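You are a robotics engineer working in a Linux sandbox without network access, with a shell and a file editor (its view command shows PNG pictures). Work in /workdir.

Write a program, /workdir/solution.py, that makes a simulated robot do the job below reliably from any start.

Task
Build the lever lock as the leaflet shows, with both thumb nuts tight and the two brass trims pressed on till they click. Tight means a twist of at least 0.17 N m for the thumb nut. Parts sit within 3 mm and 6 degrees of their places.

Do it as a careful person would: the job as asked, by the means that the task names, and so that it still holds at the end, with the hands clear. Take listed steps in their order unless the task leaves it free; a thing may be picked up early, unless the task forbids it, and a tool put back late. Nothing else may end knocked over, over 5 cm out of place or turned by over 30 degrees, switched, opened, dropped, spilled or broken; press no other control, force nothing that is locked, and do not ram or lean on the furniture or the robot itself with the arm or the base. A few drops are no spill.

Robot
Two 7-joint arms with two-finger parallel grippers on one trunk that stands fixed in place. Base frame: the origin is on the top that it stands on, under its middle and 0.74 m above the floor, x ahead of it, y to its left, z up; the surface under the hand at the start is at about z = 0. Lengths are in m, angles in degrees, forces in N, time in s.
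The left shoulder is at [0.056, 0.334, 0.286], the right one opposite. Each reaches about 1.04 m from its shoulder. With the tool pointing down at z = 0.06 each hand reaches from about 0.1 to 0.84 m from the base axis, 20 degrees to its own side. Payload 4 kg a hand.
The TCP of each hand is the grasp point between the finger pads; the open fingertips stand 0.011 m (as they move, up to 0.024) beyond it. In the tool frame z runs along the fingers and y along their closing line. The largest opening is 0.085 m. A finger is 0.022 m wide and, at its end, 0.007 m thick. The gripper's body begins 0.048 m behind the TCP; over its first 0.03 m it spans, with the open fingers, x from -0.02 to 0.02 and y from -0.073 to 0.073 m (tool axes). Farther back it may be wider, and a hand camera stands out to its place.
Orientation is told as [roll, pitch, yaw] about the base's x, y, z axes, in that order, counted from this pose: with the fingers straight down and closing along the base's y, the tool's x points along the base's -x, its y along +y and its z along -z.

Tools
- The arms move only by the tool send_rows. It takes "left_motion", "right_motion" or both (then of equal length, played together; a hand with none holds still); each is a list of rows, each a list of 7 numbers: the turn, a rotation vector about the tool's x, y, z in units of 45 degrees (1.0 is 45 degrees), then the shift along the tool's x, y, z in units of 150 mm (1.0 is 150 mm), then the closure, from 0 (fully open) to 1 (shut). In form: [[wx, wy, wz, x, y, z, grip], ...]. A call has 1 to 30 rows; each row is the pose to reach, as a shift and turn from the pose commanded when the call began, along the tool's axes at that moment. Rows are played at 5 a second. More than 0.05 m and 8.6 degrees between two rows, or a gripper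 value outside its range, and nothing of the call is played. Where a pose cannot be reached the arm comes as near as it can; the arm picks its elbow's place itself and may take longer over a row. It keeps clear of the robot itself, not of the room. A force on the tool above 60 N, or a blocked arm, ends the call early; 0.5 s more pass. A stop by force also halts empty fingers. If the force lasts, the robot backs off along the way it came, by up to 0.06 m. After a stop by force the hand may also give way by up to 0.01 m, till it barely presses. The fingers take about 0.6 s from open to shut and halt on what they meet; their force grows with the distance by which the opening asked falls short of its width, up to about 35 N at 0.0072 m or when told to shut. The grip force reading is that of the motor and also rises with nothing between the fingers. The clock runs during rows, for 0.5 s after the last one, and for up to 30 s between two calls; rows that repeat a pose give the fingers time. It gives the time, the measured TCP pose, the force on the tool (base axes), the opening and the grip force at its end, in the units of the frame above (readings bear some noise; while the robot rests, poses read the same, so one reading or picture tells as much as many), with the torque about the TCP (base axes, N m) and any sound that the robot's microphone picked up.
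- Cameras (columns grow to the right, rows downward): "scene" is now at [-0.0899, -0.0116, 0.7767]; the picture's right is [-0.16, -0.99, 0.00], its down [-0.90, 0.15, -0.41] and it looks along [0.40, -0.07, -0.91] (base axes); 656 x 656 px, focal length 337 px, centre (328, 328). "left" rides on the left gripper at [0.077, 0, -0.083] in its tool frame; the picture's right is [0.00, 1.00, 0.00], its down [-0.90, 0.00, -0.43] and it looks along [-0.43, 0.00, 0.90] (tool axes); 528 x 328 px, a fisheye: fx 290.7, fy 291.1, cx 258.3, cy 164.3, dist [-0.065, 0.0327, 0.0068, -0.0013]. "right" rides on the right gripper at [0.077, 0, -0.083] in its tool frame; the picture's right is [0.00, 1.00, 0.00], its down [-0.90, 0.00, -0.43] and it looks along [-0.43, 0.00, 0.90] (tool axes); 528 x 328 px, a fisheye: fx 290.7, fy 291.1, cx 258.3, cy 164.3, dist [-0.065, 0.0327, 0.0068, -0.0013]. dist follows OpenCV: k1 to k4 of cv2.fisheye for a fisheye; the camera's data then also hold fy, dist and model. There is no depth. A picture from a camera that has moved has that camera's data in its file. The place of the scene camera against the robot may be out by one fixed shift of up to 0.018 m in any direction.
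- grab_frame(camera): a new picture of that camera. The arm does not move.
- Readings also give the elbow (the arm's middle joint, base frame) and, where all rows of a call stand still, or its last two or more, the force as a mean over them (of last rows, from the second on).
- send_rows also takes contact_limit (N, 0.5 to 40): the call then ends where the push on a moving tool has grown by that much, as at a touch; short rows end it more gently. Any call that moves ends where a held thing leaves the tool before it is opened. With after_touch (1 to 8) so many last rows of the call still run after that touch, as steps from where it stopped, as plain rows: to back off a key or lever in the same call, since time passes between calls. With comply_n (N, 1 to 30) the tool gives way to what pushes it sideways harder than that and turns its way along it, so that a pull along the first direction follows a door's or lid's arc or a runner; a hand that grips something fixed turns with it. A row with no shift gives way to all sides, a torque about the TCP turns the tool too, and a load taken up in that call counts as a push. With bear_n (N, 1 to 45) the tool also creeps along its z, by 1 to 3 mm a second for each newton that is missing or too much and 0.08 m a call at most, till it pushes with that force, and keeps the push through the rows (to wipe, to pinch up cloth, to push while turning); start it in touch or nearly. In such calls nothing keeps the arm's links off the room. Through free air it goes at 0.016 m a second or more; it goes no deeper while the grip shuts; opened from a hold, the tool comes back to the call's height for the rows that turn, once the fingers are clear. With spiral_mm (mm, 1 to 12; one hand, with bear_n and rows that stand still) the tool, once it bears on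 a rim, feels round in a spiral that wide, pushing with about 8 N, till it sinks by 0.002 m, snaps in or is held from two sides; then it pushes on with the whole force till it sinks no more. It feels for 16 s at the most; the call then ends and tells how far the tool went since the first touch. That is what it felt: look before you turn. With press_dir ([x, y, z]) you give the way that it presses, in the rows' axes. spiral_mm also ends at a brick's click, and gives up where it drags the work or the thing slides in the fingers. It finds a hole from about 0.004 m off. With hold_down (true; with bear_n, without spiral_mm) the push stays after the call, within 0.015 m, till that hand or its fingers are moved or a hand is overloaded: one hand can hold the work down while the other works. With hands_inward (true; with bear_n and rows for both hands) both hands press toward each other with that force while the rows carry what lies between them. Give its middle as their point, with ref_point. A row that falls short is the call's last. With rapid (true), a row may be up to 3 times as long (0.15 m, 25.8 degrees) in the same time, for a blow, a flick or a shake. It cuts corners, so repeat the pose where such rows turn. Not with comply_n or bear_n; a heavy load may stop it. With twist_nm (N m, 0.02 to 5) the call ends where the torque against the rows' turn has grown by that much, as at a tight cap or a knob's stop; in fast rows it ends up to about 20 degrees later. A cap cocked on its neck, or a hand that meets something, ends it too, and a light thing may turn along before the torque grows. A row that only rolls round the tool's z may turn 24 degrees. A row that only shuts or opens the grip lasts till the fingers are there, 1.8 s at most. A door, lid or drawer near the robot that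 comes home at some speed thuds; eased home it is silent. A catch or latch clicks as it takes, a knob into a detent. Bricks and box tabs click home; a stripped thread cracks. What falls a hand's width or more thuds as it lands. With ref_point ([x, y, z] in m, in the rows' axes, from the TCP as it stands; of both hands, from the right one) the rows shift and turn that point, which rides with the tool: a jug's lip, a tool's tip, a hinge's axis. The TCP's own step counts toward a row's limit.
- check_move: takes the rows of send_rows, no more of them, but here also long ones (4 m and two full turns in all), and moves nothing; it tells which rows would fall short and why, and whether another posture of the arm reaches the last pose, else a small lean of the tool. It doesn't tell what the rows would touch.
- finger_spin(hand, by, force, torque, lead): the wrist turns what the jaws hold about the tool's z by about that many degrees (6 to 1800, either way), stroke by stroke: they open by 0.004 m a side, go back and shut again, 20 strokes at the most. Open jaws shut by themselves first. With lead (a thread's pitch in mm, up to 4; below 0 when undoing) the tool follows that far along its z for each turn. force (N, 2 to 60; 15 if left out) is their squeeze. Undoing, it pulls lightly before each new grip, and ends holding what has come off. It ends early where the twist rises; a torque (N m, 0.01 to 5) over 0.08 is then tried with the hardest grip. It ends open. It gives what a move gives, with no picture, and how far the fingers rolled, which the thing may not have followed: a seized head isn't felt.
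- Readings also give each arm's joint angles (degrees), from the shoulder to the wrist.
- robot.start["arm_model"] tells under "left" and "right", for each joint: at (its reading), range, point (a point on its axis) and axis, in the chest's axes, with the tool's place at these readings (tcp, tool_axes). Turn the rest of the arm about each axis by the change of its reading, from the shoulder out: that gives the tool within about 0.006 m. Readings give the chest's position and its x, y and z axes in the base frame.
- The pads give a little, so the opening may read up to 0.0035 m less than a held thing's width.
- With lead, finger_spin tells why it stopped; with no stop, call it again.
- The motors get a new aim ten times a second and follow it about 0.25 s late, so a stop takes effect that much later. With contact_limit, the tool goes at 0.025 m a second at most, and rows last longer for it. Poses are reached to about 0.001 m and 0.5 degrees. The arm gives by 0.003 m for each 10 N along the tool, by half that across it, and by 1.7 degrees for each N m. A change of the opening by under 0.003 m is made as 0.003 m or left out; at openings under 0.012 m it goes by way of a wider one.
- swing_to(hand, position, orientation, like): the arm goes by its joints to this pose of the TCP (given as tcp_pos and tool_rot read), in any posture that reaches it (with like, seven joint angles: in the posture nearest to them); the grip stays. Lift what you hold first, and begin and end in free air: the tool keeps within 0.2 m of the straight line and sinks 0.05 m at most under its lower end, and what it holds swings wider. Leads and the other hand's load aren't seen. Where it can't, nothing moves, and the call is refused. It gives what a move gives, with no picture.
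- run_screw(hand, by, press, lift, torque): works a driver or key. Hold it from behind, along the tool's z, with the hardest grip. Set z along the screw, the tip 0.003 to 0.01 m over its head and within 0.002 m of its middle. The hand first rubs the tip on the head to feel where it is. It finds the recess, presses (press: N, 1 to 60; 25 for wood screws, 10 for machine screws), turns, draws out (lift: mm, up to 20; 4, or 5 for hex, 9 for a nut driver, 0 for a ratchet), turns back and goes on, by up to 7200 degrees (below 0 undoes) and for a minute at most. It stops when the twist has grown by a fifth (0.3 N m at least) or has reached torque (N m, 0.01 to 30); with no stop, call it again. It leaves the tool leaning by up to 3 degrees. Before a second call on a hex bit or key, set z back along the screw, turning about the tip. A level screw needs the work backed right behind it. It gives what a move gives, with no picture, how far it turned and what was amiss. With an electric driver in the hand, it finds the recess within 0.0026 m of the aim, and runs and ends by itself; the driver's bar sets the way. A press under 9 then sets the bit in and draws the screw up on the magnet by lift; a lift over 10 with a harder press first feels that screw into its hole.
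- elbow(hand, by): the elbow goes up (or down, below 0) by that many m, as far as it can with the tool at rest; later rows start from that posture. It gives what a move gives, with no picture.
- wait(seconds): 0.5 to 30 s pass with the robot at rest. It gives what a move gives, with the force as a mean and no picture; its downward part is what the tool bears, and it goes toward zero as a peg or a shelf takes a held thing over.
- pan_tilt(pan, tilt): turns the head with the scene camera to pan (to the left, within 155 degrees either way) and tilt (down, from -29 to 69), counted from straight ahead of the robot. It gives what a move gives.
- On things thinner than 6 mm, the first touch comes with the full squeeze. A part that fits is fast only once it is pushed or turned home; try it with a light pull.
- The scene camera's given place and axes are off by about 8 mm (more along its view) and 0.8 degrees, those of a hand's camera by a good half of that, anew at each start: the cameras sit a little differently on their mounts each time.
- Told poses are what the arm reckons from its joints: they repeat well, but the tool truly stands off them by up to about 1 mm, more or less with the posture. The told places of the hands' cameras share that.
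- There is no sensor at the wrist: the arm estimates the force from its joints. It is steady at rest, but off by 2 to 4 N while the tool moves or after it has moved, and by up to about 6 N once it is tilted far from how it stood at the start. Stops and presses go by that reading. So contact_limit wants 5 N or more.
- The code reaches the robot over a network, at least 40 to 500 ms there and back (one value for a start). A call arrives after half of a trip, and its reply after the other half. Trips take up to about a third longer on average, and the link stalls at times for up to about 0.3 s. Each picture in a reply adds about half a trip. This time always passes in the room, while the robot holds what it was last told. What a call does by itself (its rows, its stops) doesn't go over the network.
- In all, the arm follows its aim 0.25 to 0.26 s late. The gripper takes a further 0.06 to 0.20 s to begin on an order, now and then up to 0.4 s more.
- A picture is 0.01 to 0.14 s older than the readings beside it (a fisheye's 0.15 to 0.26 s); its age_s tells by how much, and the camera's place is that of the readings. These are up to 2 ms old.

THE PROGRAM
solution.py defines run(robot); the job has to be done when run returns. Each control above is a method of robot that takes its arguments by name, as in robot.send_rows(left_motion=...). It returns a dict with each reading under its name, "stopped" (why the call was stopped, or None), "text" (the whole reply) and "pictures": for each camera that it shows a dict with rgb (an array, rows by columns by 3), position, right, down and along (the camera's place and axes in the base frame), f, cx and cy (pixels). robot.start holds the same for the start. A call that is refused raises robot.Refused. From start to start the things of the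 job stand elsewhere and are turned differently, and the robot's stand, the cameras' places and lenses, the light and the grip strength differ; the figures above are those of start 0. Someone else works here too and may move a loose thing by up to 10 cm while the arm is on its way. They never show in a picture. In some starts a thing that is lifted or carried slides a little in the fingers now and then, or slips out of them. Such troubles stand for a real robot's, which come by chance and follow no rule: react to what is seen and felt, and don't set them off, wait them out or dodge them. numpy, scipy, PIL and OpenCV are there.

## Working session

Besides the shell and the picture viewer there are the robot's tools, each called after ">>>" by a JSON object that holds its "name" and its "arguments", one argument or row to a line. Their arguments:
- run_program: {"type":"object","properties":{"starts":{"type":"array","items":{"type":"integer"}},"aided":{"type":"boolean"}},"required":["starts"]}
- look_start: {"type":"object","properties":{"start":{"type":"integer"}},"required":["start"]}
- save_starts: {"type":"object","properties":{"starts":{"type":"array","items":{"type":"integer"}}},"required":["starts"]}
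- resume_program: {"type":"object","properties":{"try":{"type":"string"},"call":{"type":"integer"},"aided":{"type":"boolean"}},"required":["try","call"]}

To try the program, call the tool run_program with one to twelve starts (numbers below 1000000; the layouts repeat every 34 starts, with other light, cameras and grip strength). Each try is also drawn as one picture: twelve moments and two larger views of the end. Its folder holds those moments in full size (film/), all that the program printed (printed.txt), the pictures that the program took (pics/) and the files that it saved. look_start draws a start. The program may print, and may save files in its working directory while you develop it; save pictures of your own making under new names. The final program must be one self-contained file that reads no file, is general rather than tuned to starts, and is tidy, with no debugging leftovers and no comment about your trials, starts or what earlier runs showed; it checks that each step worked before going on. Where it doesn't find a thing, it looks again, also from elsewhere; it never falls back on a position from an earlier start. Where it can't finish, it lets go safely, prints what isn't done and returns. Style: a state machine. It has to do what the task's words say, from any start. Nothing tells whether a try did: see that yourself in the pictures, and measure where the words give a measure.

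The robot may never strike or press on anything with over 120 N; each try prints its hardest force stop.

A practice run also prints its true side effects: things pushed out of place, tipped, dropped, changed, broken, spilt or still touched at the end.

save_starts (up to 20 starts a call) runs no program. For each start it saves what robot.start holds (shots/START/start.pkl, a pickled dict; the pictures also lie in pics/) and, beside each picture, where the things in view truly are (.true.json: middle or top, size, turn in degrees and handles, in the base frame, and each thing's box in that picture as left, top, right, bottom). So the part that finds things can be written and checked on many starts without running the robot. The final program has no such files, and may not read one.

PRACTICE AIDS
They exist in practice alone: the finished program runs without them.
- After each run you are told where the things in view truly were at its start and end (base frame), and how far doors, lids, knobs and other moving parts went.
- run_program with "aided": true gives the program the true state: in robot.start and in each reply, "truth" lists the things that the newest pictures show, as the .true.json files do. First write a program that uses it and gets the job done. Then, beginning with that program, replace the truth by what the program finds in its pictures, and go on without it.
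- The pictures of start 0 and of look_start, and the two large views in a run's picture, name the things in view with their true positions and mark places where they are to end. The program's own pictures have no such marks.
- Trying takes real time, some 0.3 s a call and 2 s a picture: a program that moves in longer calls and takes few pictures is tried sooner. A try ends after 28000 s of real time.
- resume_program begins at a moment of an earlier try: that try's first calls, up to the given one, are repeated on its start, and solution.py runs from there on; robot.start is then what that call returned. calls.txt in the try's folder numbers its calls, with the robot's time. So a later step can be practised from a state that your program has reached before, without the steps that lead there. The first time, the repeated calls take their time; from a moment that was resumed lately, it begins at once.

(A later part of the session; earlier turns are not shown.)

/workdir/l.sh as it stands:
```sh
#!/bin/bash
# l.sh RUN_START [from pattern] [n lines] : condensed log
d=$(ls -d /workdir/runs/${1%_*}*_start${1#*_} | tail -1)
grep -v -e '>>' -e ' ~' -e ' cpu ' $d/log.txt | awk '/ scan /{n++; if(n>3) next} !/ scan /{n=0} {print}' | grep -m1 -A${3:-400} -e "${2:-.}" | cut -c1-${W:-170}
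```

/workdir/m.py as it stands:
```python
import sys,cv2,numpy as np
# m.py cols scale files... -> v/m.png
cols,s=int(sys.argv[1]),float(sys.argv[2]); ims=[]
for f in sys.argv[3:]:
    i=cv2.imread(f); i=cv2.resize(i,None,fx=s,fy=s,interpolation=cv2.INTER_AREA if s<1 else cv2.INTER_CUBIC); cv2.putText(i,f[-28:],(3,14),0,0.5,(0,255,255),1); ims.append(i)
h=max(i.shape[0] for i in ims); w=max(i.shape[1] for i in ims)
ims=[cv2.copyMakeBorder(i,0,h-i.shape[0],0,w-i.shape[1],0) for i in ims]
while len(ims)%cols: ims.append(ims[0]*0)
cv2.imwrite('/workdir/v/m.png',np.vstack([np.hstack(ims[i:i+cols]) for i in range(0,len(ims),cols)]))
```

>>> {"name": "run_program", "arguments": {
  "starts": [419,423,430,431,435,437,438,439,440,441]
}}

```text
start 419: the program ran to its end; ended at 849 s after 493 calls; force stops 0; side effects: none; picture: runs/034_start419/film.png
truly, at the start (base frame, m): latch bolt middle [0.386, 0.122, 0.009], turned 61.0 degrees; latch spring middle [0.59, -0.358, 0.007], turned 103.0 degrees; latch follower middle [0.116, 0.008, 0.011], turned 77.0 degrees; snib slide middle [0.273, 0.139, 0.01], turned 140.0 degrees; dead bolt middle [0.391, 0.246, 0.012], turned -37.0 degrees; red lever plate middle [0.468, -0.102, 0.018], turned -87.0 degrees; blue lever plate middle [0.416, -0.199, 0.018], turned -87.0 degrees; yellow lever plate middle [0.464, -0.008, 0.018], turned -87.0 degrees; green lever plate middle [0.408, -0.011, 0.018], turned -87.0 degrees; purple lever plate middle [0.412, -0.105, 0.018], turned -87.0 degrees; key barrel middle [0.156, -0.131, 0.011], turned -20.0 degrees; spacer sleeve middle [0.44, -0.428, 0.013], turned -168.0 degrees; spacer sleeve middle [0.179, -0.172, 0.013], turned 89.0 degrees; clear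 lock plate middle [0.252, -0.365, 0.009], turned 130.0 degrees; spindle knob middle [0.226, -0.201, 0.034], turned -5.0 degrees; lever key middle [0.469, -0.293, 0.044], turned -92.0 degrees
truly, at the end (base frame, m): latch bolt middle [0.324, -0.078, 0.031], turned -90.0 degrees; latch spring middle [0.328, -0.16, 0.029], turned -90.0 degrees; latch follower middle [0.295, -0.136, 0.033], turned -90.0 degrees; snib slide middle [0.261, -0.185, 0.032], turned -89.0 degrees; dead bolt middle [0.285, -0.065, 0.034], turned -90.0 degrees; red lever plate middle [0.285, -0.083, 0.028], turned -90.0 degrees; blue lever plate middle [0.285, -0.083, 0.032], turned -90.0 degrees; yellow lever plate middle [0.285, -0.083, 0.036], turned -90.0 degrees; green lever plate middle [0.285, -0.083, 0.04], turned -90.0 degrees; purple lever plate middle [0.285, -0.083, 0.044], turned -90.0 degrees; key barrel middle [0.258, -0.088, 0.033], turned -91.0 degrees; spacer sleeve middle [0.253, -0.054, 0.035], turned 117.0 degrees; spacer sleeve middle [0.305, -0.17, 0.035], turned 53.0 degrees; clear lock plate middle [0.293, -0.109, 0.065], turned -90.0 degrees; spindle knob middle [0.226, -0.202, 0.034], turned -5.0 degrees; lever key middle [0.469, -0.293, 0.044], turned -92.0 degrees
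sleeve: it slipped out of the right hand
clear plate: there is no place to set it down
Not done: clear plate, thumb nut, thumb nut, oval trim, round trim, key, knob

start 423: the program ran to its end; ended at 2179 s after 939 calls; force stops 1, the hardest at 60 N; side effects: none; picture: runs/034_start423/film.png
truly, at the start (base frame, m): latch bolt middle [0.209, 0.197, 0.009], turned 4.0 degrees; latch spring middle [0.243, -0.145, 0.007], turned 13.0 degrees; latch follower middle [0.162, 0.364, 0.011], turned -95.0 degrees; snib slide middle [0.343, 0.336, 0.01], turned -11.0 degrees; dead bolt middle [0.236, 0.256, 0.012], turned 0.0 degrees; red lever plate middle [0.393, 0.153, 0.018], turned -92.0 degrees; blue lever plate middle [0.334, 0.061, 0.018], turned -92.0 degrees; yellow lever plate middle [0.396, 0.247, 0.018], turned -92.0 degrees; green lever plate middle [0.34, 0.249, 0.018], turned -92.0 degrees; purple lever plate middle [0.337, 0.155, 0.018], turned -92.0 degrees; key barrel middle [0.082, 0.486, 0.011], turned 79.0 degrees; spacer sleeve middle [0.344, -0.106, 0.021], turned -118.0 degrees; spacer sleeve middle [0.436, -0.228, 0.013], turned 116.0 degrees; clear lock plate middle [0.055, -0.189, 0.009], turned -12.0 degrees; spindle knob middle [0.211, -0.242, 0.034], turned -15.0 degrees; lever key middle [0.37, -0.06, 0.044], turned -86.0 degrees
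truly, at the end (base frame, m): latch bolt middle [0.224, 0.122, 0.031], turned -90.0 degrees; latch spring middle [0.228, 0.041, 0.029], turned -90.0 degrees; latch follower middle [0.195, 0.065, 0.033], turned -90.0 degrees; snib slide middle [0.161, 0.015, 0.032], turned -90.0 degrees; dead bolt middle [0.186, 0.135, 0.034], turned -90.0 degrees; red lever plate middle [0.185, 0.118, 0.028], turned -90.0 degrees; blue lever plate middle [0.185, 0.118, 0.032], turned -90.0 degrees; yellow lever plate middle [0.185, 0.117, 0.036], turned -90.0 degrees; green lever plate middle [0.185, 0.117, 0.04], turned -90.0 degrees; purple lever plate middle [0.185, 0.117, 0.044], turned -90.0 degrees; key barrel middle [0.16, 0.112, 0.033], turned -90.0 degrees; spacer sleeve middle [0.205, 0.03, 0.035], turned 150.0 degrees; spacer sleeve middle [0.154, 0.146, 0.035], turned 162.0 degrees; clear lock plate middle [0.194, 0.091, 0.056], turned -90.0 degrees; spindle knob middle [0.184, 0.062, 0.059], turned -1.0 degrees; lever key middle [0.158, 0.112, 0.058], turned -90.0 degrees
follower: it slipped out of the left hand
dead bolt: the fingers met something beside it
The lock is built.

start 430: the program ran to its end; ended at 1400 s after 743 calls; force stops 0; side effects: none; picture: runs/034_start430/film.png
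truly, at the start (base frame, m): latch bolt middle [0.299, 0.601, 0.009], turned 5.0 degrees; latch spring middle [0.162, 0.532, 0.007], turned -78.0 degrees; latch follower middle [0.282, 0.724, 0.011], turned 56.0 degrees; snib slide middle [0.312, 0.521, 0.01], turned 68.0 degrees; dead bolt middle [0.385, 0.764, 0.012], turned 1.0 degrees; red lever plate middle [0.431, 0.363, 0.018], turned -94.0 degrees; blue lever plate middle [0.368, 0.274, 0.018], turned -94.0 degrees; yellow lever plate middle [0.438, 0.457, 0.018], turned -94.0 degrees; green lever plate middle [0.383, 0.461, 0.018], turned -94.0 degrees; purple lever plate middle [0.375, 0.367, 0.018], turned -94.0 degrees; key barrel middle [0.204, 0.475, 0.011], turned -12.0 degrees; spacer sleeve middle [0.428, -0.025, 0.013], turned -57.0 degrees; spacer sleeve middle [0.389, 0.017, 0.013], turned -78.0 degrees; clear lock plate middle [0.197, 0.064, 0.009], turned 15.0 degrees; spindle knob middle [0.295, 0.194, 0.034], turned 91.0 degrees; lever key middle [0.44, 0.132, 0.044], turned -89.0 degrees
truly, at the end (base frame, m): latch bolt middle [0.274, 0.372, 0.031], turned -90.0 degrees; latch spring middle [0.278, 0.289, 0.029], turned 90.0 degrees; latch follower middle [0.244, 0.315, 0.033], turned -90.0 degrees; snib slide middle [0.212, 0.265, 0.032], turned -90.0 degrees; dead bolt middle [0.235, 0.385, 0.034], turned -90.0 degrees; blue lever plate middle [0.236, 0.367, 0.032], turned -90.0 degrees; yellow lever plate middle [0.235, 0.367, 0.036], turned -90.0 degrees; green lever plate middle [0.235, 0.367, 0.04], turned -90.0 degrees; purple lever plate middle [0.235, 0.368, 0.044], turned -90.0 degrees; key barrel middle [0.21, 0.362, 0.033], turned -91.0 degrees; spacer sleeve middle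 [0.255, 0.28, 0.035], turned -38.0 degrees; spacer sleeve middle [0.203, 0.396, 0.035], turned -54.0 degrees; clear lock plate middle [0.243, 0.34, 0.056], turned -90.0 degrees; spindle knob middle [0.234, 0.312, 0.059], turned 91.0 degrees; lever key middle [0.208, 0.362, 0.058], turned -90.0 degrees; thumb nut middle [0.255, 0.28, 0.058], turned -29.0 degrees
The lock is built.

start 431: the program ran to its end; ended at 1517 s after 730 calls; force stops 0; side effects: none; picture: runs/034_start431/film.png
truly, at the start (base frame, m): latch bolt middle [0.161, -0.029, 0.009], turned 29.0 degrees; latch spring middle [0.425, -0.129, 0.007], turned 11.0 degrees; latch follower middle [0.024, -0.145, 0.011], turned -58.0 degrees; snib slide middle [0.224, 0.075, 0.01], turned 55.0 degrees; dead bolt middle [0.207, -0.173, 0.012], turned -153.0 degrees; red lever plate middle [0.403, 0.196, 0.018], turned -1.0 degrees; blue lever plate middle [0.496, 0.139, 0.018], turned -1.0 degrees; yellow lever plate middle [0.309, 0.197, 0.018], turned -1.0 degrees; green lever plate middle [0.308, 0.141, 0.018], turned -1.0 degrees; purple lever plate middle [0.402, 0.14, 0.018], turned -1.0 degrees; key barrel middle [0.123, 0.086, 0.011], turned 97.0 degrees; spacer sleeve middle [0.701, 0.033, 0.013], turned -32.0 degrees; spacer sleeve middle [0.607, 0.055, 0.013], turned 175.0 degrees; clear lock plate middle [0.642, -0.105, 0.009], turned -53.0 degrees; spindle knob middle [0.719, 0.111, 0.042], turned -27.0 degrees; lever key middle [0.636, 0.182, 0.044], turned 0.0 degrees
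truly, at the end (base frame, m): latch bolt middle [0.378, 0.024, 0.031], turned 0.0 degrees; latch spring middle [0.46, 0.028, 0.029], turned 0.0 degrees; snib slide middle [0.485, -0.04, 0.032], turned 0.0 degrees; dead bolt middle [0.364, -0.015, 0.034], turned 0.0 degrees; green lever plate middle [0.382, -0.014, 0.04], turned -2.0 degrees; purple lever plate middle [0.383, -0.015, 0.044], turned 0.0 degrees; key barrel middle [0.389, -0.041, 0.033], turned 0.0 degrees; spacer sleeve middle [0.47, 0.005, 0.035], turned -4.0 degrees; clear lock plate middle [0.411, -0.007, 0.056], turned 0.0 degrees; spindle knob middle [0.438, -0.014, 0.059], turned -89.0 degrees; lever key middle [0.389, -0.042, 0.058], turned 2.0 degrees; thumb nut middle [0.47, 0.005, 0.058], turned -76.0 degrees; thumb nut middle [0.354, -0.047, 0.058], turned 58.0 degrees; knob rose middle [0.439, -0.015, 0.055], turned 32.0 degrees; keyhole shield middle [0.389, -0.045, 0.055], turned 0.0 degrees; lever board middle [0.402, 0.168, 0.008], turned -1.0 degrees
thumb nut: it did not run down tight
The lock is built.

start 435: the program ran to its end; ended at 1960 s after 875 calls; force stops 0; side effects: none; picture: runs/034_start435/film.png
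truly, at the start (base frame, m): latch bolt middle [0.437, 0.115, 0.009], turned 43.0 degrees; latch spring middle [0.543, -0.367, 0.007], turned 111.0 degrees; latch follower middle [0.135, -0.125, 0.011], turned -64.0 degrees; snib slide middle [0.241, 0.107, 0.01], turned -15.0 degrees; dead bolt middle [0.079, -0.03, 0.012], turned -95.0 degrees; red lever plate middle [0.475, -0.114, 0.018], turned -89.0 degrees; blue lever plate middle [0.422, -0.209, 0.018], turned -89.0 degrees; yellow lever plate middle [0.473, -0.02, 0.018], turned -89.0 degrees; green lever plate middle [0.417, -0.021, 0.018], turned -89.0 degrees; purple lever plate middle [0.419, -0.115, 0.018], turned -89.0 degrees; key barrel middle [0.174, -0.03, 0.011], turned -54.0 degrees; spacer sleeve middle [0.138, -0.361, 0.013], turned 0.0 degrees; spacer sleeve middle [0.237, -0.232, 0.013], turned 10.0 degrees; clear lock plate middle [0.301, -0.339, 0.009], turned -89.0 degrees; spindle knob middle [0.464, -0.438, 0.034], turned -52.0 degrees; lever key middle [0.471, -0.315, 0.044], turned -90.0 degrees
truly, at the end (base frame, m): latch bolt middle [0.324, -0.078, 0.031], turned -90.0 degrees; latch spring middle [0.328, -0.16, 0.029], turned -89.0 degrees; latch follower middle [0.294, -0.136, 0.033], turned -91.0 degrees; snib slide middle [0.261, -0.185, 0.032], turned -89.0 degrees; dead bolt middle [0.285, -0.065, 0.034], turned -90.0 degrees; red lever plate middle [0.285, -0.083, 0.028], turned -90.0 degrees; blue lever plate middle [0.285, -0.083, 0.032], turned -90.0 degrees; yellow lever plate middle [0.285, -0.083, 0.036], turned -90.0 degrees; green lever plate middle [0.285, -0.083, 0.04], turned -90.0 degrees; purple lever plate middle [0.285, -0.083, 0.044], turned -90.0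 degrees; key barrel middle [0.259, -0.088, 0.033], turned -90.0 degrees; spacer sleeve middle [0.305, -0.17, 0.035], turned 99.0 degrees; spacer sleeve middle [0.253, -0.053, 0.035], turned 36.0 degrees; clear lock plate middle [0.293, -0.11, 0.056], turned -90.0 degrees; spindle knob middle [0.284, -0.139, 0.059], turned 0.0 degrees; lever key middle [0.257, -0.088, 0.058], turned -90.0 degrees
latch bolt: it slipped out of the left hand
green lever: the fingers did not close on it
green lever: it slipped out of the right hand
The lock is built.

start 437: the program ran to its end; ended at 1346 s after 703 calls; force stops 0; side effects: none; picture: runs/034_start437/film.png
truly, at the start (base frame, m): latch bolt middle [0.304, 0.721, 0.009], turned -64.0 degrees; latch spring middle [0.293, 0.523, 0.007], turned -77.0 degrees; latch follower middle [0.351, 0.515, 0.011], turned 127.0 degrees; snib slide middle [0.143, 0.598, 0.01], turned 152.0 degrees; dead bolt middle [0.571, 0.697, 0.012], turned -16.0 degrees; red lever plate middle [0.491, 0.498, 0.018], turned -93.0 degrees; blue lever plate middle [0.431, 0.407, 0.018], turned -93.0 degrees; yellow lever plate middle [0.495, 0.592, 0.018], turned -93.0 degrees; green lever plate middle [0.439, 0.595, 0.018], turned -93.0 degrees; purple lever plate middle [0.435, 0.501, 0.018], turned -93.0 degrees; key barrel middle [0.114, 0.514, 0.011], turned -54.0 degrees; spacer sleeve middle [0.392, 0.006, 0.013], turned -123.0 degrees; spacer sleeve middle [0.422, 0.198, 0.021], turned 145.0 degrees; clear lock plate middle [0.15, 0.177, 0.009], turned 161.0 degrees; spindle knob middle [0.545, 0.093, 0.034], turned 139.0 degrees; lever key middle [0.466, 0.202, 0.044], turned -113.0 degrees
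truly, at the end (base frame, m): latch bolt middle [0.324, 0.422, 0.031], turned -90.0 degrees; latch spring middle [0.328, 0.34, 0.029], turned -90.0 degrees; latch follower middle [0.295, 0.365, 0.033], turned -89.0 degrees; snib slide middle [0.261, 0.315, 0.032], turned -90.0 degrees; dead bolt middle [0.286, 0.435, 0.034], turned -90.0 degrees; yellow lever plate middle [0.286, 0.418, 0.036], turned -90.0 degrees; green lever plate middle [0.285, 0.417, 0.04], turned -90.0 degrees; purple lever plate middle [0.285, 0.418, 0.044], turned -90.0 degrees; key barrel middle [0.26, 0.411, 0.033], turned -90.0 degrees; spacer sleeve middle [0.254, 0.446, 0.035], turned -77.0 degrees; spacer sleeve middle [0.305, 0.33, 0.035], turned -108.0 degrees; clear lock plate middle [0.293, 0.389, 0.056], turned -90.0 degrees; spindle knob middle [0.285, 0.362, 0.059], turned -180.0 degrees; lever key middle [0.261, 0.412, 0.058], turned -90.0 degrees; thumb nut middle [0.253, 0.446, 0.058], turned -46.0 degrees; thumb nut middle [0.305, 0.33, 0.058], turned 30.0 degrees
The lock is built.

start 438: the program ran to its end; ended at 1735 s after 843 calls; force stops 0; side effects: none; picture: runs/034_start438/film.png
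truly, at the start (base frame, m): latch bolt middle [0.082, 0.217, 0.009], turned -135.0 degrees; latch spring middle [0.101, 0.128, 0.007], turned 35.0 degrees; latch follower middle [0.263, 0.35, 0.011], turned -165.0 degrees; snib slide middle [0.27, 0.282, 0.01], turned 52.0 degrees; dead bolt middle [0.414, 0.395, 0.012], turned -129.0 degrees; red lever plate middle [0.385, 0.071, 0.018], turned -91.0 degrees; blue lever plate middle [0.327, -0.022, 0.018], turned -91.0 degrees; yellow lever plate middle [0.386, 0.165, 0.018], turned -91.0 degrees; green lever plate middle [0.33, 0.166, 0.018], turned -91.0 degrees; purple lever plate middle [0.329, 0.072, 0.018], turned -91.0 degrees; key barrel middle [0.139, 0.427, 0.011], turned 92.0 degrees; spacer sleeve middle [0.241, -0.054, 0.013], turned 57.0 degrees; spacer sleeve middle [0.095, -0.039, 0.013], turned 57.0 degrees; clear lock plate middle [0.111, -0.182, 0.009], turned -16.0 degrees; spindle knob middle [0.416, -0.211, 0.034], turned -73.0 degrees; lever key middle [0.356, -0.168, 0.044], turned -106.0 degrees
truly, at the end (base frame, m): latch bolt middle [0.224, 0.122, 0.031], turned -90.0 degrees; latch spring middle [0.228, 0.04, 0.029], turned -90.0 degrees; latch follower middle [0.194, 0.064, 0.033], turned -91.0 degrees; snib slide middle [0.161, 0.015, 0.032], turned -91.0 degrees; dead bolt middle [0.185, 0.135, 0.034], turned -90.0 degrees; red lever plate middle [0.185, 0.118, 0.028], turned -90.0 degrees; blue lever plate middle [0.185, 0.118, 0.032], turned -90.0 degrees; yellow lever plate middle [0.185, 0.118, 0.036], turned -90.0 degrees; green lever plate middle [0.185, 0.118, 0.04], turned -90.0 degrees; purple lever plate middle [0.185, 0.118, 0.044], turned -90.0 degrees; key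 barrel middle [0.158, 0.112, 0.033], turned -90.0 degrees; spacer sleeve middle [0.153, 0.146, 0.035], turned 79.0 degrees; spacer sleeve middle [0.205, 0.03, 0.035], turned -128.0 degrees; clear lock plate middle [0.192, 0.09, 0.056], turned -90.0 degrees; spindle knob middle [0.184, 0.061, 0.059], turned -90.0 degrees; lever key middle [0.158, 0.112, 0.058], turned -90.0 degrees
latch bolt: the right arm was stopped on its way
The lock is built.

start 439: the program ran to its end; ended at 2156 s after 990 calls; force stops 0; side effects: none; picture: runs/034_start439/film.png
truly, at the start (base frame, m): latch bolt middle [0.402, 0.592, 0.009], turned 83.0 degrees; latch spring middle [0.436, 0.191, 0.007], turned 168.0 degrees; latch follower middle [0.277, 0.708, 0.011], turned 82.0 degrees; snib slide middle [0.073, 0.556, 0.01], turned -169.0 degrees; dead bolt middle [0.296, 0.525, 0.012], turned 106.0 degrees; red lever plate middle [0.431, 0.339, 0.018], turned -90.0 degrees; blue lever plate middle [0.375, 0.245, 0.018], turned -90.0 degrees; yellow lever plate middle [0.431, 0.433, 0.018], turned -90.0 degrees; green lever plate middle [0.375, 0.433, 0.018], turned -90.0 degrees; purple lever plate middle [0.375, 0.339, 0.018], turned -90.0 degrees; key barrel middle [0.215, 0.585, 0.011], turned 14.0 degrees; spacer sleeve middle [0.128, 0.211, 0.013], turned 74.0 degrees; spacer sleeve middle [0.409, 0.01, 0.013], turned -82.0 degrees; clear lock plate middle [0.25, 0.082, 0.009], turned -93.0 degrees; spindle knob middle [0.497, 0.026, 0.034], turned -102.0 degrees; lever key middle [0.421, 0.135, 0.044], turned -90.0 degrees
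truly, at the end (base frame, m): latch bolt middle [0.274, 0.372, 0.031], turned -90.0 degrees; latch spring middle [0.278, 0.289, 0.029], turned 90.0 degrees; latch follower middle [0.245, 0.315, 0.033], turned -90.0 degrees; snib slide middle [0.212, 0.265, 0.032], turned -90.0 degrees; dead bolt middle [0.235, 0.385, 0.034], turned -90.0 degrees; red lever plate middle [0.235, 0.367, 0.028], turned -90.0 degrees; blue lever plate middle [0.235, 0.368, 0.032], turned -90.0 degrees; yellow lever plate middle [0.235, 0.367, 0.036], turned -90.0 degrees; green lever plate middle [0.235, 0.368, 0.04], turned -90.0 degrees; purple lever plate middle [0.235, 0.368, 0.044], turned -90.0 degrees; key barrel middle [0.209, 0.362, 0.033], turned -90.0 degrees; spacer sleeve middle [0.255, 0.28, 0.035], turned 89.0 degrees; spacer sleeve middle [0.204, 0.396, 0.035], turned -59.0 degrees; clear lock plate middle [0.243, 0.34, 0.056], turned -90.0 degrees; spindle knob middle [0.236, 0.312, 0.059], turned -90.0 degrees; lever key middle [0.208, 0.362, 0.058], turned -91.0 degrees
green lever: it slipped out of the left hand
purple lever: it slipped out of the right hand
thumb nut: it slipped out of the left hand
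oval trim: it slipped out of the left hand
The lock is built.

start 440: the program ran to its end; ended at 1553 s after 775 calls; force stops 0; side effects: none; picture: runs/034_start440/film.png
truly, at the start (base frame, m): latch bolt middle [0.173, -0.038, 0.009], turned 27.0 degrees; latch spring middle [0.664, 0.264, 0.007], turned -26.0 degrees; latch follower middle [0.345, -0.193, 0.011], turned -162.0 degrees; snib slide middle [0.281, 0.065, 0.01], turned -92.0 degrees; dead bolt middle [0.183, 0.054, 0.012], turned 14.0 degrees; red lever plate middle [0.369, 0.185, 0.018], turned 0.0 degrees; blue lever plate middle [0.463, 0.129, 0.018], turned 0.0 degrees; yellow lever plate middle [0.275, 0.186, 0.018], turned 0.0 degrees; green lever plate middle [0.275, 0.13, 0.018], turned 0.0 degrees; purple lever plate middle [0.369, 0.129, 0.018], turned 0.0 degrees; key barrel middle [0.44, -0.115, 0.011], turned -151.0 degrees; spacer sleeve middle [0.531, -0.034, 0.013], turned 126.0 degrees; spacer sleeve middle [0.759, 0.124, 0.013], turned -83.0 degrees; clear lock plate middle [0.726, -0.056, 0.009], turned 169.0 degrees; spindle knob middle [0.585, -0.038, 0.034], turned -13.0 degrees; lever key middle [0.615, 0.171, 0.044], turned 0.0 degrees
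truly, at the end (base frame, m): latch bolt middle [0.378, 0.024, 0.031], turned 0.0 degrees; latch spring middle [0.46, 0.028, 0.029], turned -180.0 degrees; latch follower middle [0.436, -0.005, 0.033], turned 0.0 degrees; snib slide middle [0.486, -0.039, 0.032], turned 0.0 degrees; dead bolt middle [0.365, -0.015, 0.034], turned 0.0 degrees; green lever plate middle [0.383, -0.015, 0.04], turned 0.0 degrees; purple lever plate middle [0.383, -0.015, 0.044], turned 0.0 degrees; key barrel middle [0.388, -0.041, 0.033], turned 0.0 degrees; spacer sleeve middle [0.354, -0.047, 0.035], turned 136.0 degrees; spacer sleeve middle [0.47, 0.005, 0.035], turned 120.0 degrees; clear lock plate middle [0.41, -0.008, 0.056], turned 0.0 degrees; spindle knob middle [0.438, -0.016, 0.059], turned 0.0 degrees; lever key middle [0.388, -0.043, 0.058], turned -1.0 degrees; thumb nut middle [0.47, 0.005, 0.058], turned 169.0 degrees; thumb nut middle [0.354, -0.047, 0.058], turned 66.0 degrees; knob rose middle [0.438, -0.016, 0.055], turned -16.0 degrees
yellow lever: it slipped out of the right hand
The lock is built.

start 441: the program ran to its end; ended at 1589 s after 773 calls; force stops 0; side effects: none; picture: runs/034_start441/film.png
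truly, at the start (base frame, m): latch bolt middle [0.105, 0.023, 0.009], turned -122.0 degrees; latch spring middle [0.54, 0.017, 0.007], turned -31.0 degrees; latch follower middle [0.213, 0.111, 0.011], turned 129.0 degrees; snib slide middle [0.274, 0.073, 0.01], turned -172.0 degrees; dead bolt middle [0.236, 0.016, 0.012], turned 170.0 degrees; red lever plate middle [0.421, 0.193, 0.018], turned 2.0 degrees; blue lever plate middle [0.517, 0.14, 0.018], turned 2.0 degrees; yellow lever plate middle [0.327, 0.19, 0.018], turned 2.0 degrees; green lever plate middle [0.329, 0.134, 0.018], turned 2.0 degrees; purple lever plate middle [0.423, 0.137, 0.018], turned 2.0 degrees; key barrel middle [0.274, -0.065, 0.011], turned -118.0 degrees; spacer sleeve middle [0.559, 0.078, 0.013], turned 0.0 degrees; spacer sleeve middle [0.767, 0.197, 0.013], turned 41.0 degrees; clear lock plate middle [0.651, -0.127, 0.009], turned -36.0 degrees; spindle knob middle [0.6, 0.025, 0.034], turned 130.0 degrees; lever key middle [0.639, 0.191, 0.044], turned -7.0 degrees
truly, at the end (base frame, m): latch bolt middle [0.377, 0.024, 0.031], turned 0.0 degrees; latch spring middle [0.459, 0.028, 0.029], turned 0.0 degrees; latch follower middle [0.435, -0.005, 0.033], turned 1.0 degrees; snib slide middle [0.485, -0.04, 0.032], turned 0.0 degrees; dead bolt middle [0.365, -0.015, 0.034], turned 0.0 degrees; blue lever plate middle [0.383, -0.015, 0.032], turned 0.0 degrees; green lever plate middle [0.383, -0.015, 0.04], turned 0.0 degrees; purple lever plate middle [0.383, -0.015, 0.044], turned 0.0 degrees; key barrel middle [0.388, -0.041, 0.033], turned 0.0 degrees; spacer sleeve middle [0.47, 0.005, 0.035], turned 51.0 degrees; clear lock plate middle [0.411, -0.006, 0.056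], turned 0.0 degrees; spindle knob middle [0.438, -0.014, 0.059], turned 90.0 degrees; lever key middle [0.389, -0.041, 0.058], turned 1.0 degrees; thumb nut middle [0.354, -0.047, 0.058], turned -46.0 degrees; thumb nut middle [0.47, 0.005, 0.058], turned -170.0 degrees; knob rose middle [0.439, -0.014, 0.055], turned 60.0 degrees
sleeve: the fingers did not close on it
sleeve: the fingers did not close on it
The lock is built.
```

```bash
cd /workdir && ls runs/034_start419 | head -30 && W=200 ./l.sh 034_419 "plan sleeve" 140
```

```text
aims.txt
calls.txt
film
film.png
log.txt
o013_align.jpg
o014_inspect.jpg
o016_align.jpg
o017_inspect.jpg
o019_align.jpg
o020_inspect.jpg
o022_align.jpg
o023_inspect.jpg
o025_align.jpg
o026_inspect.jpg
o028_align.jpg
o029_inspect.jpg
o031_align.jpg
o032_inspect.jpg
o034_align.jpg
o035_inspect.jpg
o037_align.jpg
o038_inspect.jpg
o040_align.jpg
o041_inspect.jpg
o044_examine.jpg
o045_approach.jpg
o047_examine.jpg
o048_approach.jpg
o049_align.jpg
309 540s plan sleeve right 1.23 True 0.00 0.00 0.02 0.01 14.30 0.00
312 546s close look 0.75 [0.56 1.60 0.00] [-0.00 0.00 3.57] 0
315 552s down [-0.12 -0.44 0.14] 24.30 24.40
316 554s closed 15.10 14.30 [0.90 0.10 -1.30]
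325 567s !! swing_to stopped (right hand): the held thing left the tool; the commanded pose is now the measured one ['heard: thud']
325 567s TROUBLE carry it slipped out of the right hand
332 578s identify [0.05 0.84]
332 578s examined 0.84 [417.10 -284.45 15.57] [-10.10 -21.22 -4.80] 89.98 [283.54 90.13]
332 578s plan sleeve left 6.03 False 13.98 55.00 2.04 4.60 14.30 21.00
337 592s close look 0.72 [0.02 0.06 -0.53] [-0.45 0.12 -0.00] 2
340 599s down [-0.50 0.37 0.71] 18.80 18.50
341 601s closed 14.30 14.30 [0.70 0.70 1.80]
360 624s insert [-0.31 0.25 0.62] [2.60 -1.00 2.60]
374 645s identify [0.26 0.88]
374 645s examined 0.88 [256.21 54.55 12.43] [4.23 5.13 -1.64] 0.51 [111.48 5.83]
374 645s plan sleeve left 1.26 True 0.51 0.00 0.06 0.01 14.30 0.00
378 656s close look 0.80 [0.37 -0.15 -0.00] [-0.00 -0.00 -0.21] 2
381 662s down [-0.07 0.09 -0.44] 24.30 24.40
382 664s closed 15.10 14.30 [2.20 -0.30 1.30]
389 671s held [0.91 0.69 0.67 0.64]
389 671s align 0.58 [-0.38 0.84 0.49] held [0.50 0.01 -0.38] [-0.26 0.71 0.18]
391 679s insert [-0.07 -0.26 0.02] [1.30 2.30 5.20]
397 687s sits 1.33 [0.10 -0.05 0.31] [-0.27 -0.20 -0.29]
397 687s plan sleeve left 0.92 True 0.00 0.00 0.85 0.06 14.30 0.00
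401 692s close look 0.58 [-0.46 0.95 0.00] [0.00 0.00 7.96] 0
404 698s down [0.49 0.15 -0.48] 24.30 24.70
405 700s closed 15.10 14.30 [0.10 -1.20 0.00]
413 710s held [0.75 0.33 0.50 0.50]
413 710s align 0.64 [-0.58 0.34 0.38] held [0.04 0.07 -0.03] [-0.07 0.48 0.06]
415 718s insert [0.23 0.05 -2.72] [0.90 -0.70 0.50]
421 725s sits 1.32 [0.70 -0.30 0.15] [-0.54 0.04 0.08]
421 725s plan key barrel left 2.63 True 5.00 5.00 1.27 1.36 17.80 0.00
425 734s close look 0.86 [-0.43 -1.27 -0.00] [-0.00 0.00 -94.76] 0
425 734s plan key barrel left 2.55 True 0.00 0.00 0.67 1.89 17.80 0.00
429 743s close look 0.81 [-0.38 -0.03 0.00] [0.00 0.00 -0.80] 1
432 749s down [0.24 0.28 -0.41] 27.80 27.60
433 751s closed 17.20 17.80 [0.90 -0.40 -0.20]
442 763s held [1.12 0.87 0.84 0.87]
442 763s align 0.71 [-0.48 0.28 -0.27] held [0.15 0.08 -0.17] [-0.13 -0.14 -1.18]
444 770s insert [-0.24 -0.31 0.38] [0.50 -0.20 5.60]
450 777s sits 1.70 [-0.13 -0.72 0.02] [0.17 0.14 -0.05]
450 777s plan clear plate left 3.70 True 10.00 10.00 2.21 0.89 13.80 0.00
455 788s close look 0.97 [-0.95 -0.07 0.00] [-0.00 0.00 0.21] 0
458 794s down [-0.28 -0.05 -0.44] 23.80 23.90
459 795s closed 14.00 13.80 [3.30 -0.30 -0.20]
474 815s held [0.99 0.74 0.60 0.55]
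474 815s align 0.42 [-0.17 0.30 0.67] held [0.05 0.09 0.18] [0.01 -0.08 -0.00]
477 822s insert [-0.14 0.21 12.64] [0.80 2.00 -0.60]
479 823s held [0.57 0.55 0.48 0.49]
479 823s align 0.41 [-0.22 0.11 0.63] held [-0.07 0.13 0.10] [0.04 0.55 0.15]
482 831s insert [1.11 0.81 12.81] [0.70 -0.60 0.10]
484 832s held [0.55 0.52 0.53 0.46]
484 832s align 0.40 [0.02 0.34 0.87] held [-0.10 0.13 -0.00] [-0.09 0.69 0.14]
487 840s insert [-0.01 0.20 10.70] [1.20 0.40 0.20]
489 842s held [0.48 0.49 0.55 0.50]
489 842s align 0.42 [0.03 0.20 0.82] held [-0.12 0.03 -3.39] [0.19 2.69 -0.31]
489 842s slid None
489 842s TROUBLE set_down there is no place to set it down
```

```bash
cd /workdir && ls runs/034_start419 | grep -v film | tail -45 | tr '\n' ' '; grep -n "sleeve\|clear" runs/034_start419/printed.txt; python m.py 2 0.6 $(ls runs/034_start419/o*_align.jpg | tail -4)
```

```text
p023_inspect.pkl p024_approach.pkl p025_align.pkl p026_inspect.pkl p027_approach.pkl p028_align.pkl p029_inspect.pkl p030_approach.pkl p031_align.pkl p032_inspect.pkl p033_approach.pkl p034_align.pkl p035_inspect.pkl p036_approach.pkl p037_align.pkl p038_inspect.pkl p039_approach.pkl p040_align.pkl p041_inspect.pkl p042_approach.pkl p043_examine.pkl p044_examine.pkl p045_approach.pkl p046_examine.pkl p047_examine.pkl p048_approach.pkl p049_align.pkl p050_inspect.pkl p051_approach.pkl p052_align.pkl p053_inspect.pkl p054_approach.pkl p055_approach.pkl p056_align.pkl p057_inspect.pkl p058_approach.pkl p059_align.pkl p060_align.pkl p061_align.pkl p062_align.pkl pics printed.txt solution.py st text.txt 1:sleeve: it slipped out of the right hand
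2:clear plate: there is no place to set it down
3:Not done: clear plate, thumb nut, thumb nut, oval trim, round trim, key, knob
```

View /workdir/v/m.png

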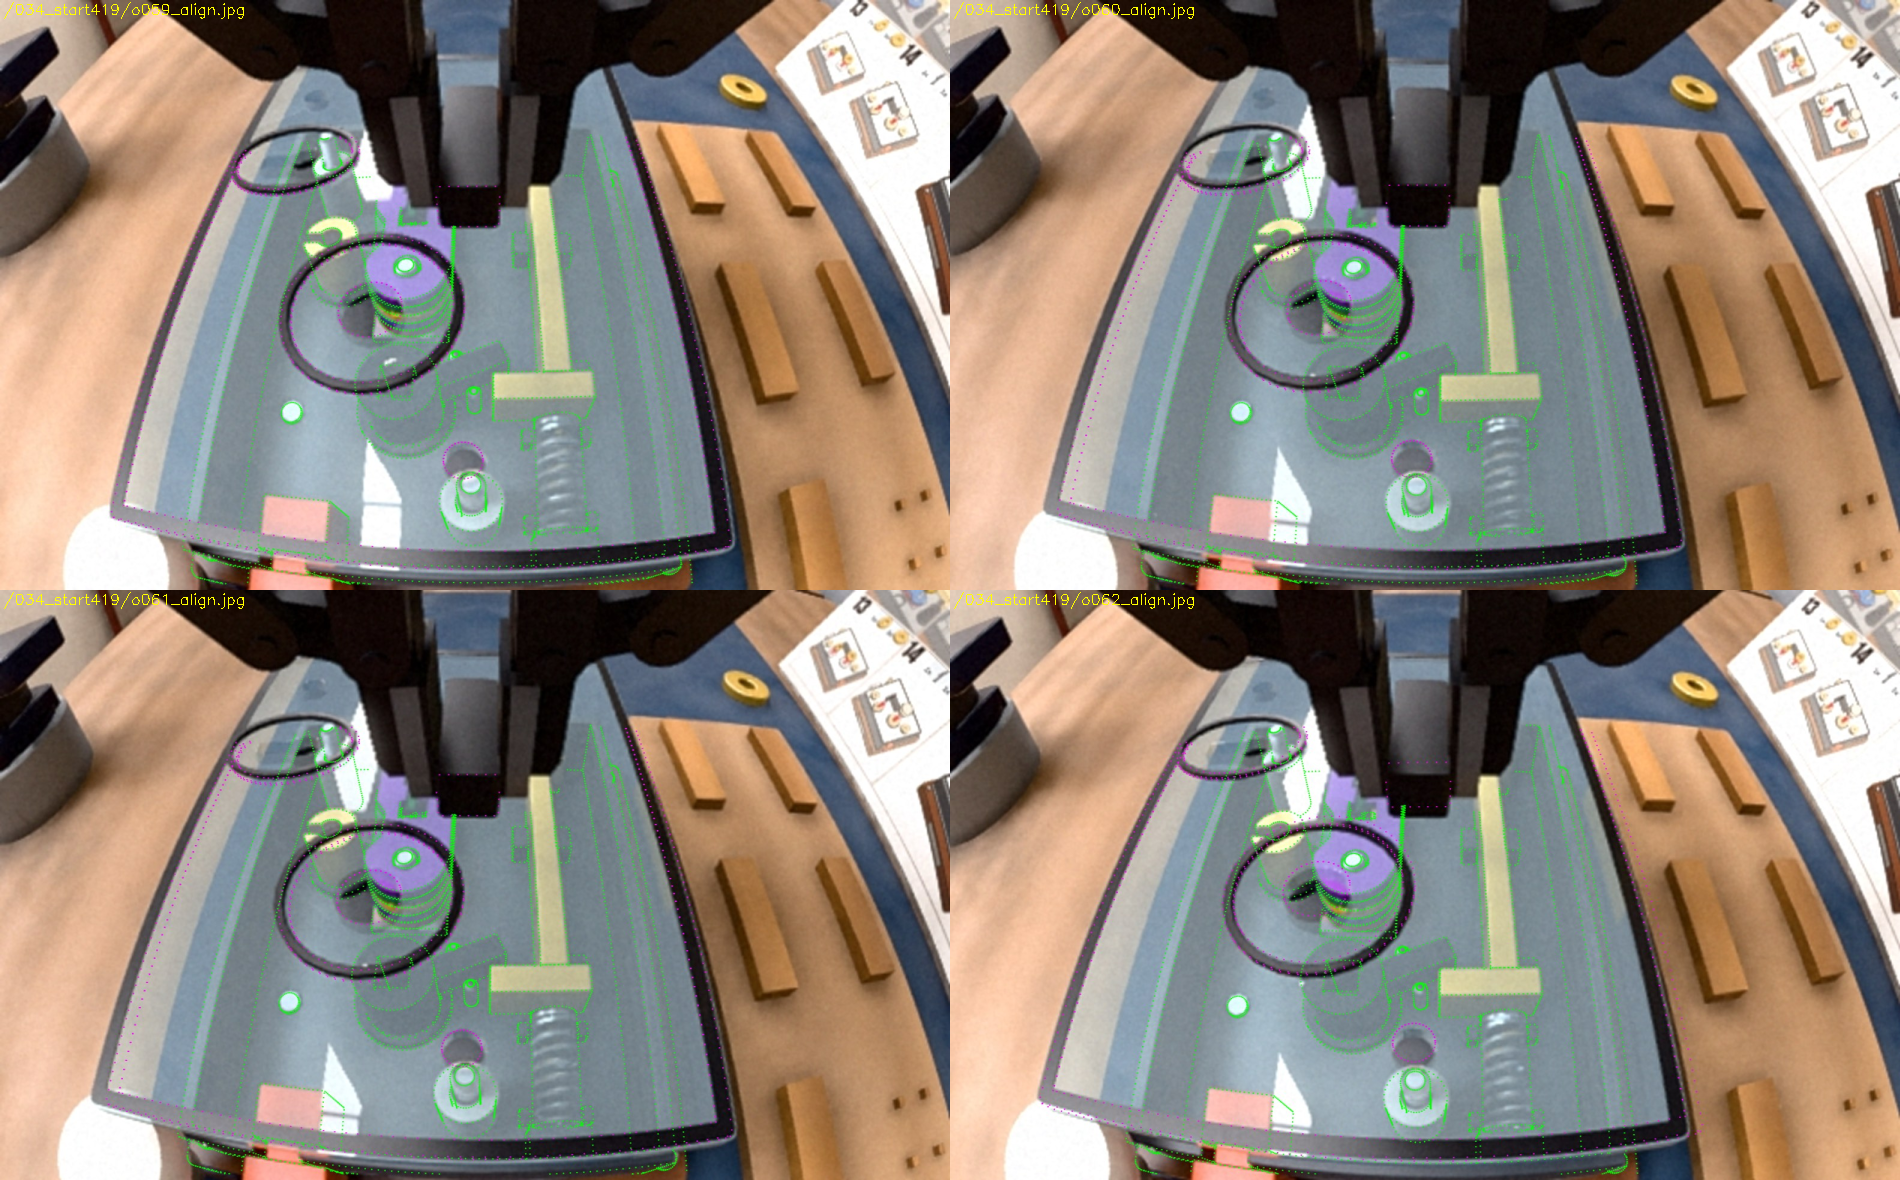

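```bash
cd /workdir && for d in runs/02[6-9]_* runs/03[0-4]_*; do [ -f $d/log.txt ] && awk -v d=$(basename $d) '/plan clear plate/{on=1; s=s" |"$6" tilt"$10} on&&/ insert \[/{gsub(/[\[\]]/,""); s=s" ins("$4","$5","$6")"} on&&/TROUBLE/{s=s" T:"$4} /plan thumb nut/{on=0} END{if(s)print d,s}' $d/log.txt; done | cut -c1-230
```

```text
026_start136  |left tilt0.00 T:approach |left tilt0.00 T:approach |right tilt20.00 T:carry |right tilt5.00 T:grasp |left tilt0.00 T:grasp |right tilt5.00 T:grasp |left tilt0.00 |left tilt0.00 T:grasp |right tilt5.00 T:grasp |left 
026_start138  |right tilt5.00 ins(-0.61,0.15,-0.05)
026_start139  |left tilt5.00 ins(0.07,0.39,-0.27)
026_start141  |right tilt0.00 |left tilt0.00 ins(-0.49,0.03,0.49)
026_start143  |left tilt15.00 ins(-0.19,0.10,7.31) ins(0.12,0.13,0.66)
026_start144  |right tilt0.00 ins(-0.63,0.40,0.80)
026_start145  |right tilt0.00 ins(0.92,0.32,0.70)
026_start146  |left tilt0.00 ins(0.30,-0.10,-0.01)
026_start150  |right tilt0.00 ins(-0.73,0.36,0.07)
026_start152  |right tilt5.00 ins(-0.60,0.28,-0.09)
027_start174  |right tilt0.00 ins(-0.19,0.84,1.55) ins(0.34,0.22,0.42)
027_start188  |left tilt5.00 ins(0.33,0.01,-0.28)
027_start189  |left tilt0.00 ins(-0.20,0.20,-0.01)
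027_start190  |right tilt0.00 ins(0.71,0.18,0.48)
027_start191  |left tilt0.00 T:carry |left tilt0.00 T:grasp |left tilt0.00 T:carry T:carry T:carry T:carry T:carry T:carry T:carry T:carry T:carry T:carry T:recover
027_start192  |right tilt5.00 ins(0.40,0.08,5.50) ins(-0.72,0.02,0.62)
027_start194  |right tilt0.00 ins(0.16,0.07,-0.53)
028_start215  |left tilt10.00 ins(0.84,0.68,10.16) ins(0.74,0.62,13.84) ins(0.87,0.81,14.07) ins(-0.22,0.59,13.98) ins(0.13,-0.24,17.26) ins(0.71,0.24,13.01) ins(0.28,0.49,16.01) ins(0.31,0.32,15.65) ins(0.03,0.04,16.31) ins(0.11,
028_start219  |left tilt0.00 ins(-0.02,-0.19,0.17)
028_start229  |left tilt10.00 ins(0.19,0.23,0.65)
028_start230  |left tilt15.00 ins(0.18,0.39,0.82)
028_start231  |right tilt0.00 ins(-0.61,-0.09,0.38)
028_start233  |left tilt15.00 ins(0.22,-0.42,0.08)
028_start234  |left tilt0.00 ins(0.36,0.02,0.61)
028_start235  |right tilt5.00 ins(-0.27,0.45,-0.30)
028_start236  |right tilt5.00 ins(-0.02,0.20,-0.29)
028_start237  |right tilt0.00 ins(0.35,0.15,-0.06)
029_start273  |right tilt20.00 ins(-0.41,0.28,0.40)
029_start278  |left tilt15.00 ins(0.50,0.36,-0.42)
029_start279  |left tilt15.00 ins(0.17,0.25,0.35)
029_start284  |right tilt0.00 |right tilt0.00 ins(-0.06,0.62,0.26)
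029_start285  |left tilt0.00 T:carry |left tilt0.00 ins(0.32,0.01,0.39)
029_start289  |left tilt0.00 ins(0.51,0.03,-0.47)
029_start293  |left tilt0.00 ins(-0.32,-0.10,0.71)
029_start295  |right tilt0.00 ins(0.29,0.47,0.43)
029_start296  |right tilt0.00 ins(-0.23,0.13,-0.49)
029_start300  |right tilt0.00 ins(0.61,0.37,0.31)
030_start309  |left tilt5.00 ins(0.19,-0.25,-0.79)
030_start311  |right tilt0.00 T:carry
031_start340  |left tilt0.00 ins(0.16,0.29,-0.16)
031_start342  |right tilt5.00 ins(0.29,-0.04,1.12)
031_start344  |right tilt0.00 ins(0.60,0.02,0.58)
031_start349  |right tilt0.00 ins(0.52,0.45,0.98)
031_start350  |left tilt0.00 ins(0.19,0.18,0.34)
031_start353  |left tilt0.00 ins(0.44,0.40,0.16)
031_start354  |right tilt0.00 ins(-0.68,0.39,0.40)
031_start356  |right tilt5.00 ins(-0.34,0.21,0.48)
031_start358  |left tilt5.00 ins(0.25,0.26,-0.31)
033_start377  |left tilt5.00 ins(0.44,-0.20,0.47)
033_start379  |right tilt0.00 ins(-0.77,0.02,0.30)
033_start393  |left tilt0.00 ins(-0.43,-0.04,0.12)
033_start394  |right tilt0.00 ins(0.53,0.59,0.31)
033_start399  |left tilt10.00 ins(-0.07,0.29,-0.77)
033_start400  |left tilt15.00 ins(0.35,-0.02,0.19)
034_start419  |left tilt10.00 ins(-0.14,0.21,12.64) ins(1.11,0.81,12.81) ins(-0.01,0.20,10.70) T:set_down
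034_start423  |left tilt0.00 ins(0.52,-0.31,12.99) ins(-0.94,-0.57,12.07) ins(-0.31,-0.01,0.84)
034_start430  |right tilt5.00 ins(0.08,0.24,-0.29)
034_start431  |right tilt0.00 ins(-0.81,0.05,-0.66)
034_start435  |right tilt0.00 ins(0.04,0.54,0.58)
034_start437  |left tilt15.00 ins(0.47,0.30,0.58)
034_start438  |left tilt0.00 ins(-0.27,-0.16,0.04)
034_start439  |right tilt5.00 ins(-0.28,-0.29,0.72)
034_start440  |right tilt5.00 ins(0.61,0.29,4.42) ins(1.01,0.76,0.30)
034_start441  |right tilt0.00 ins(0.13,0.50,0.78)
```

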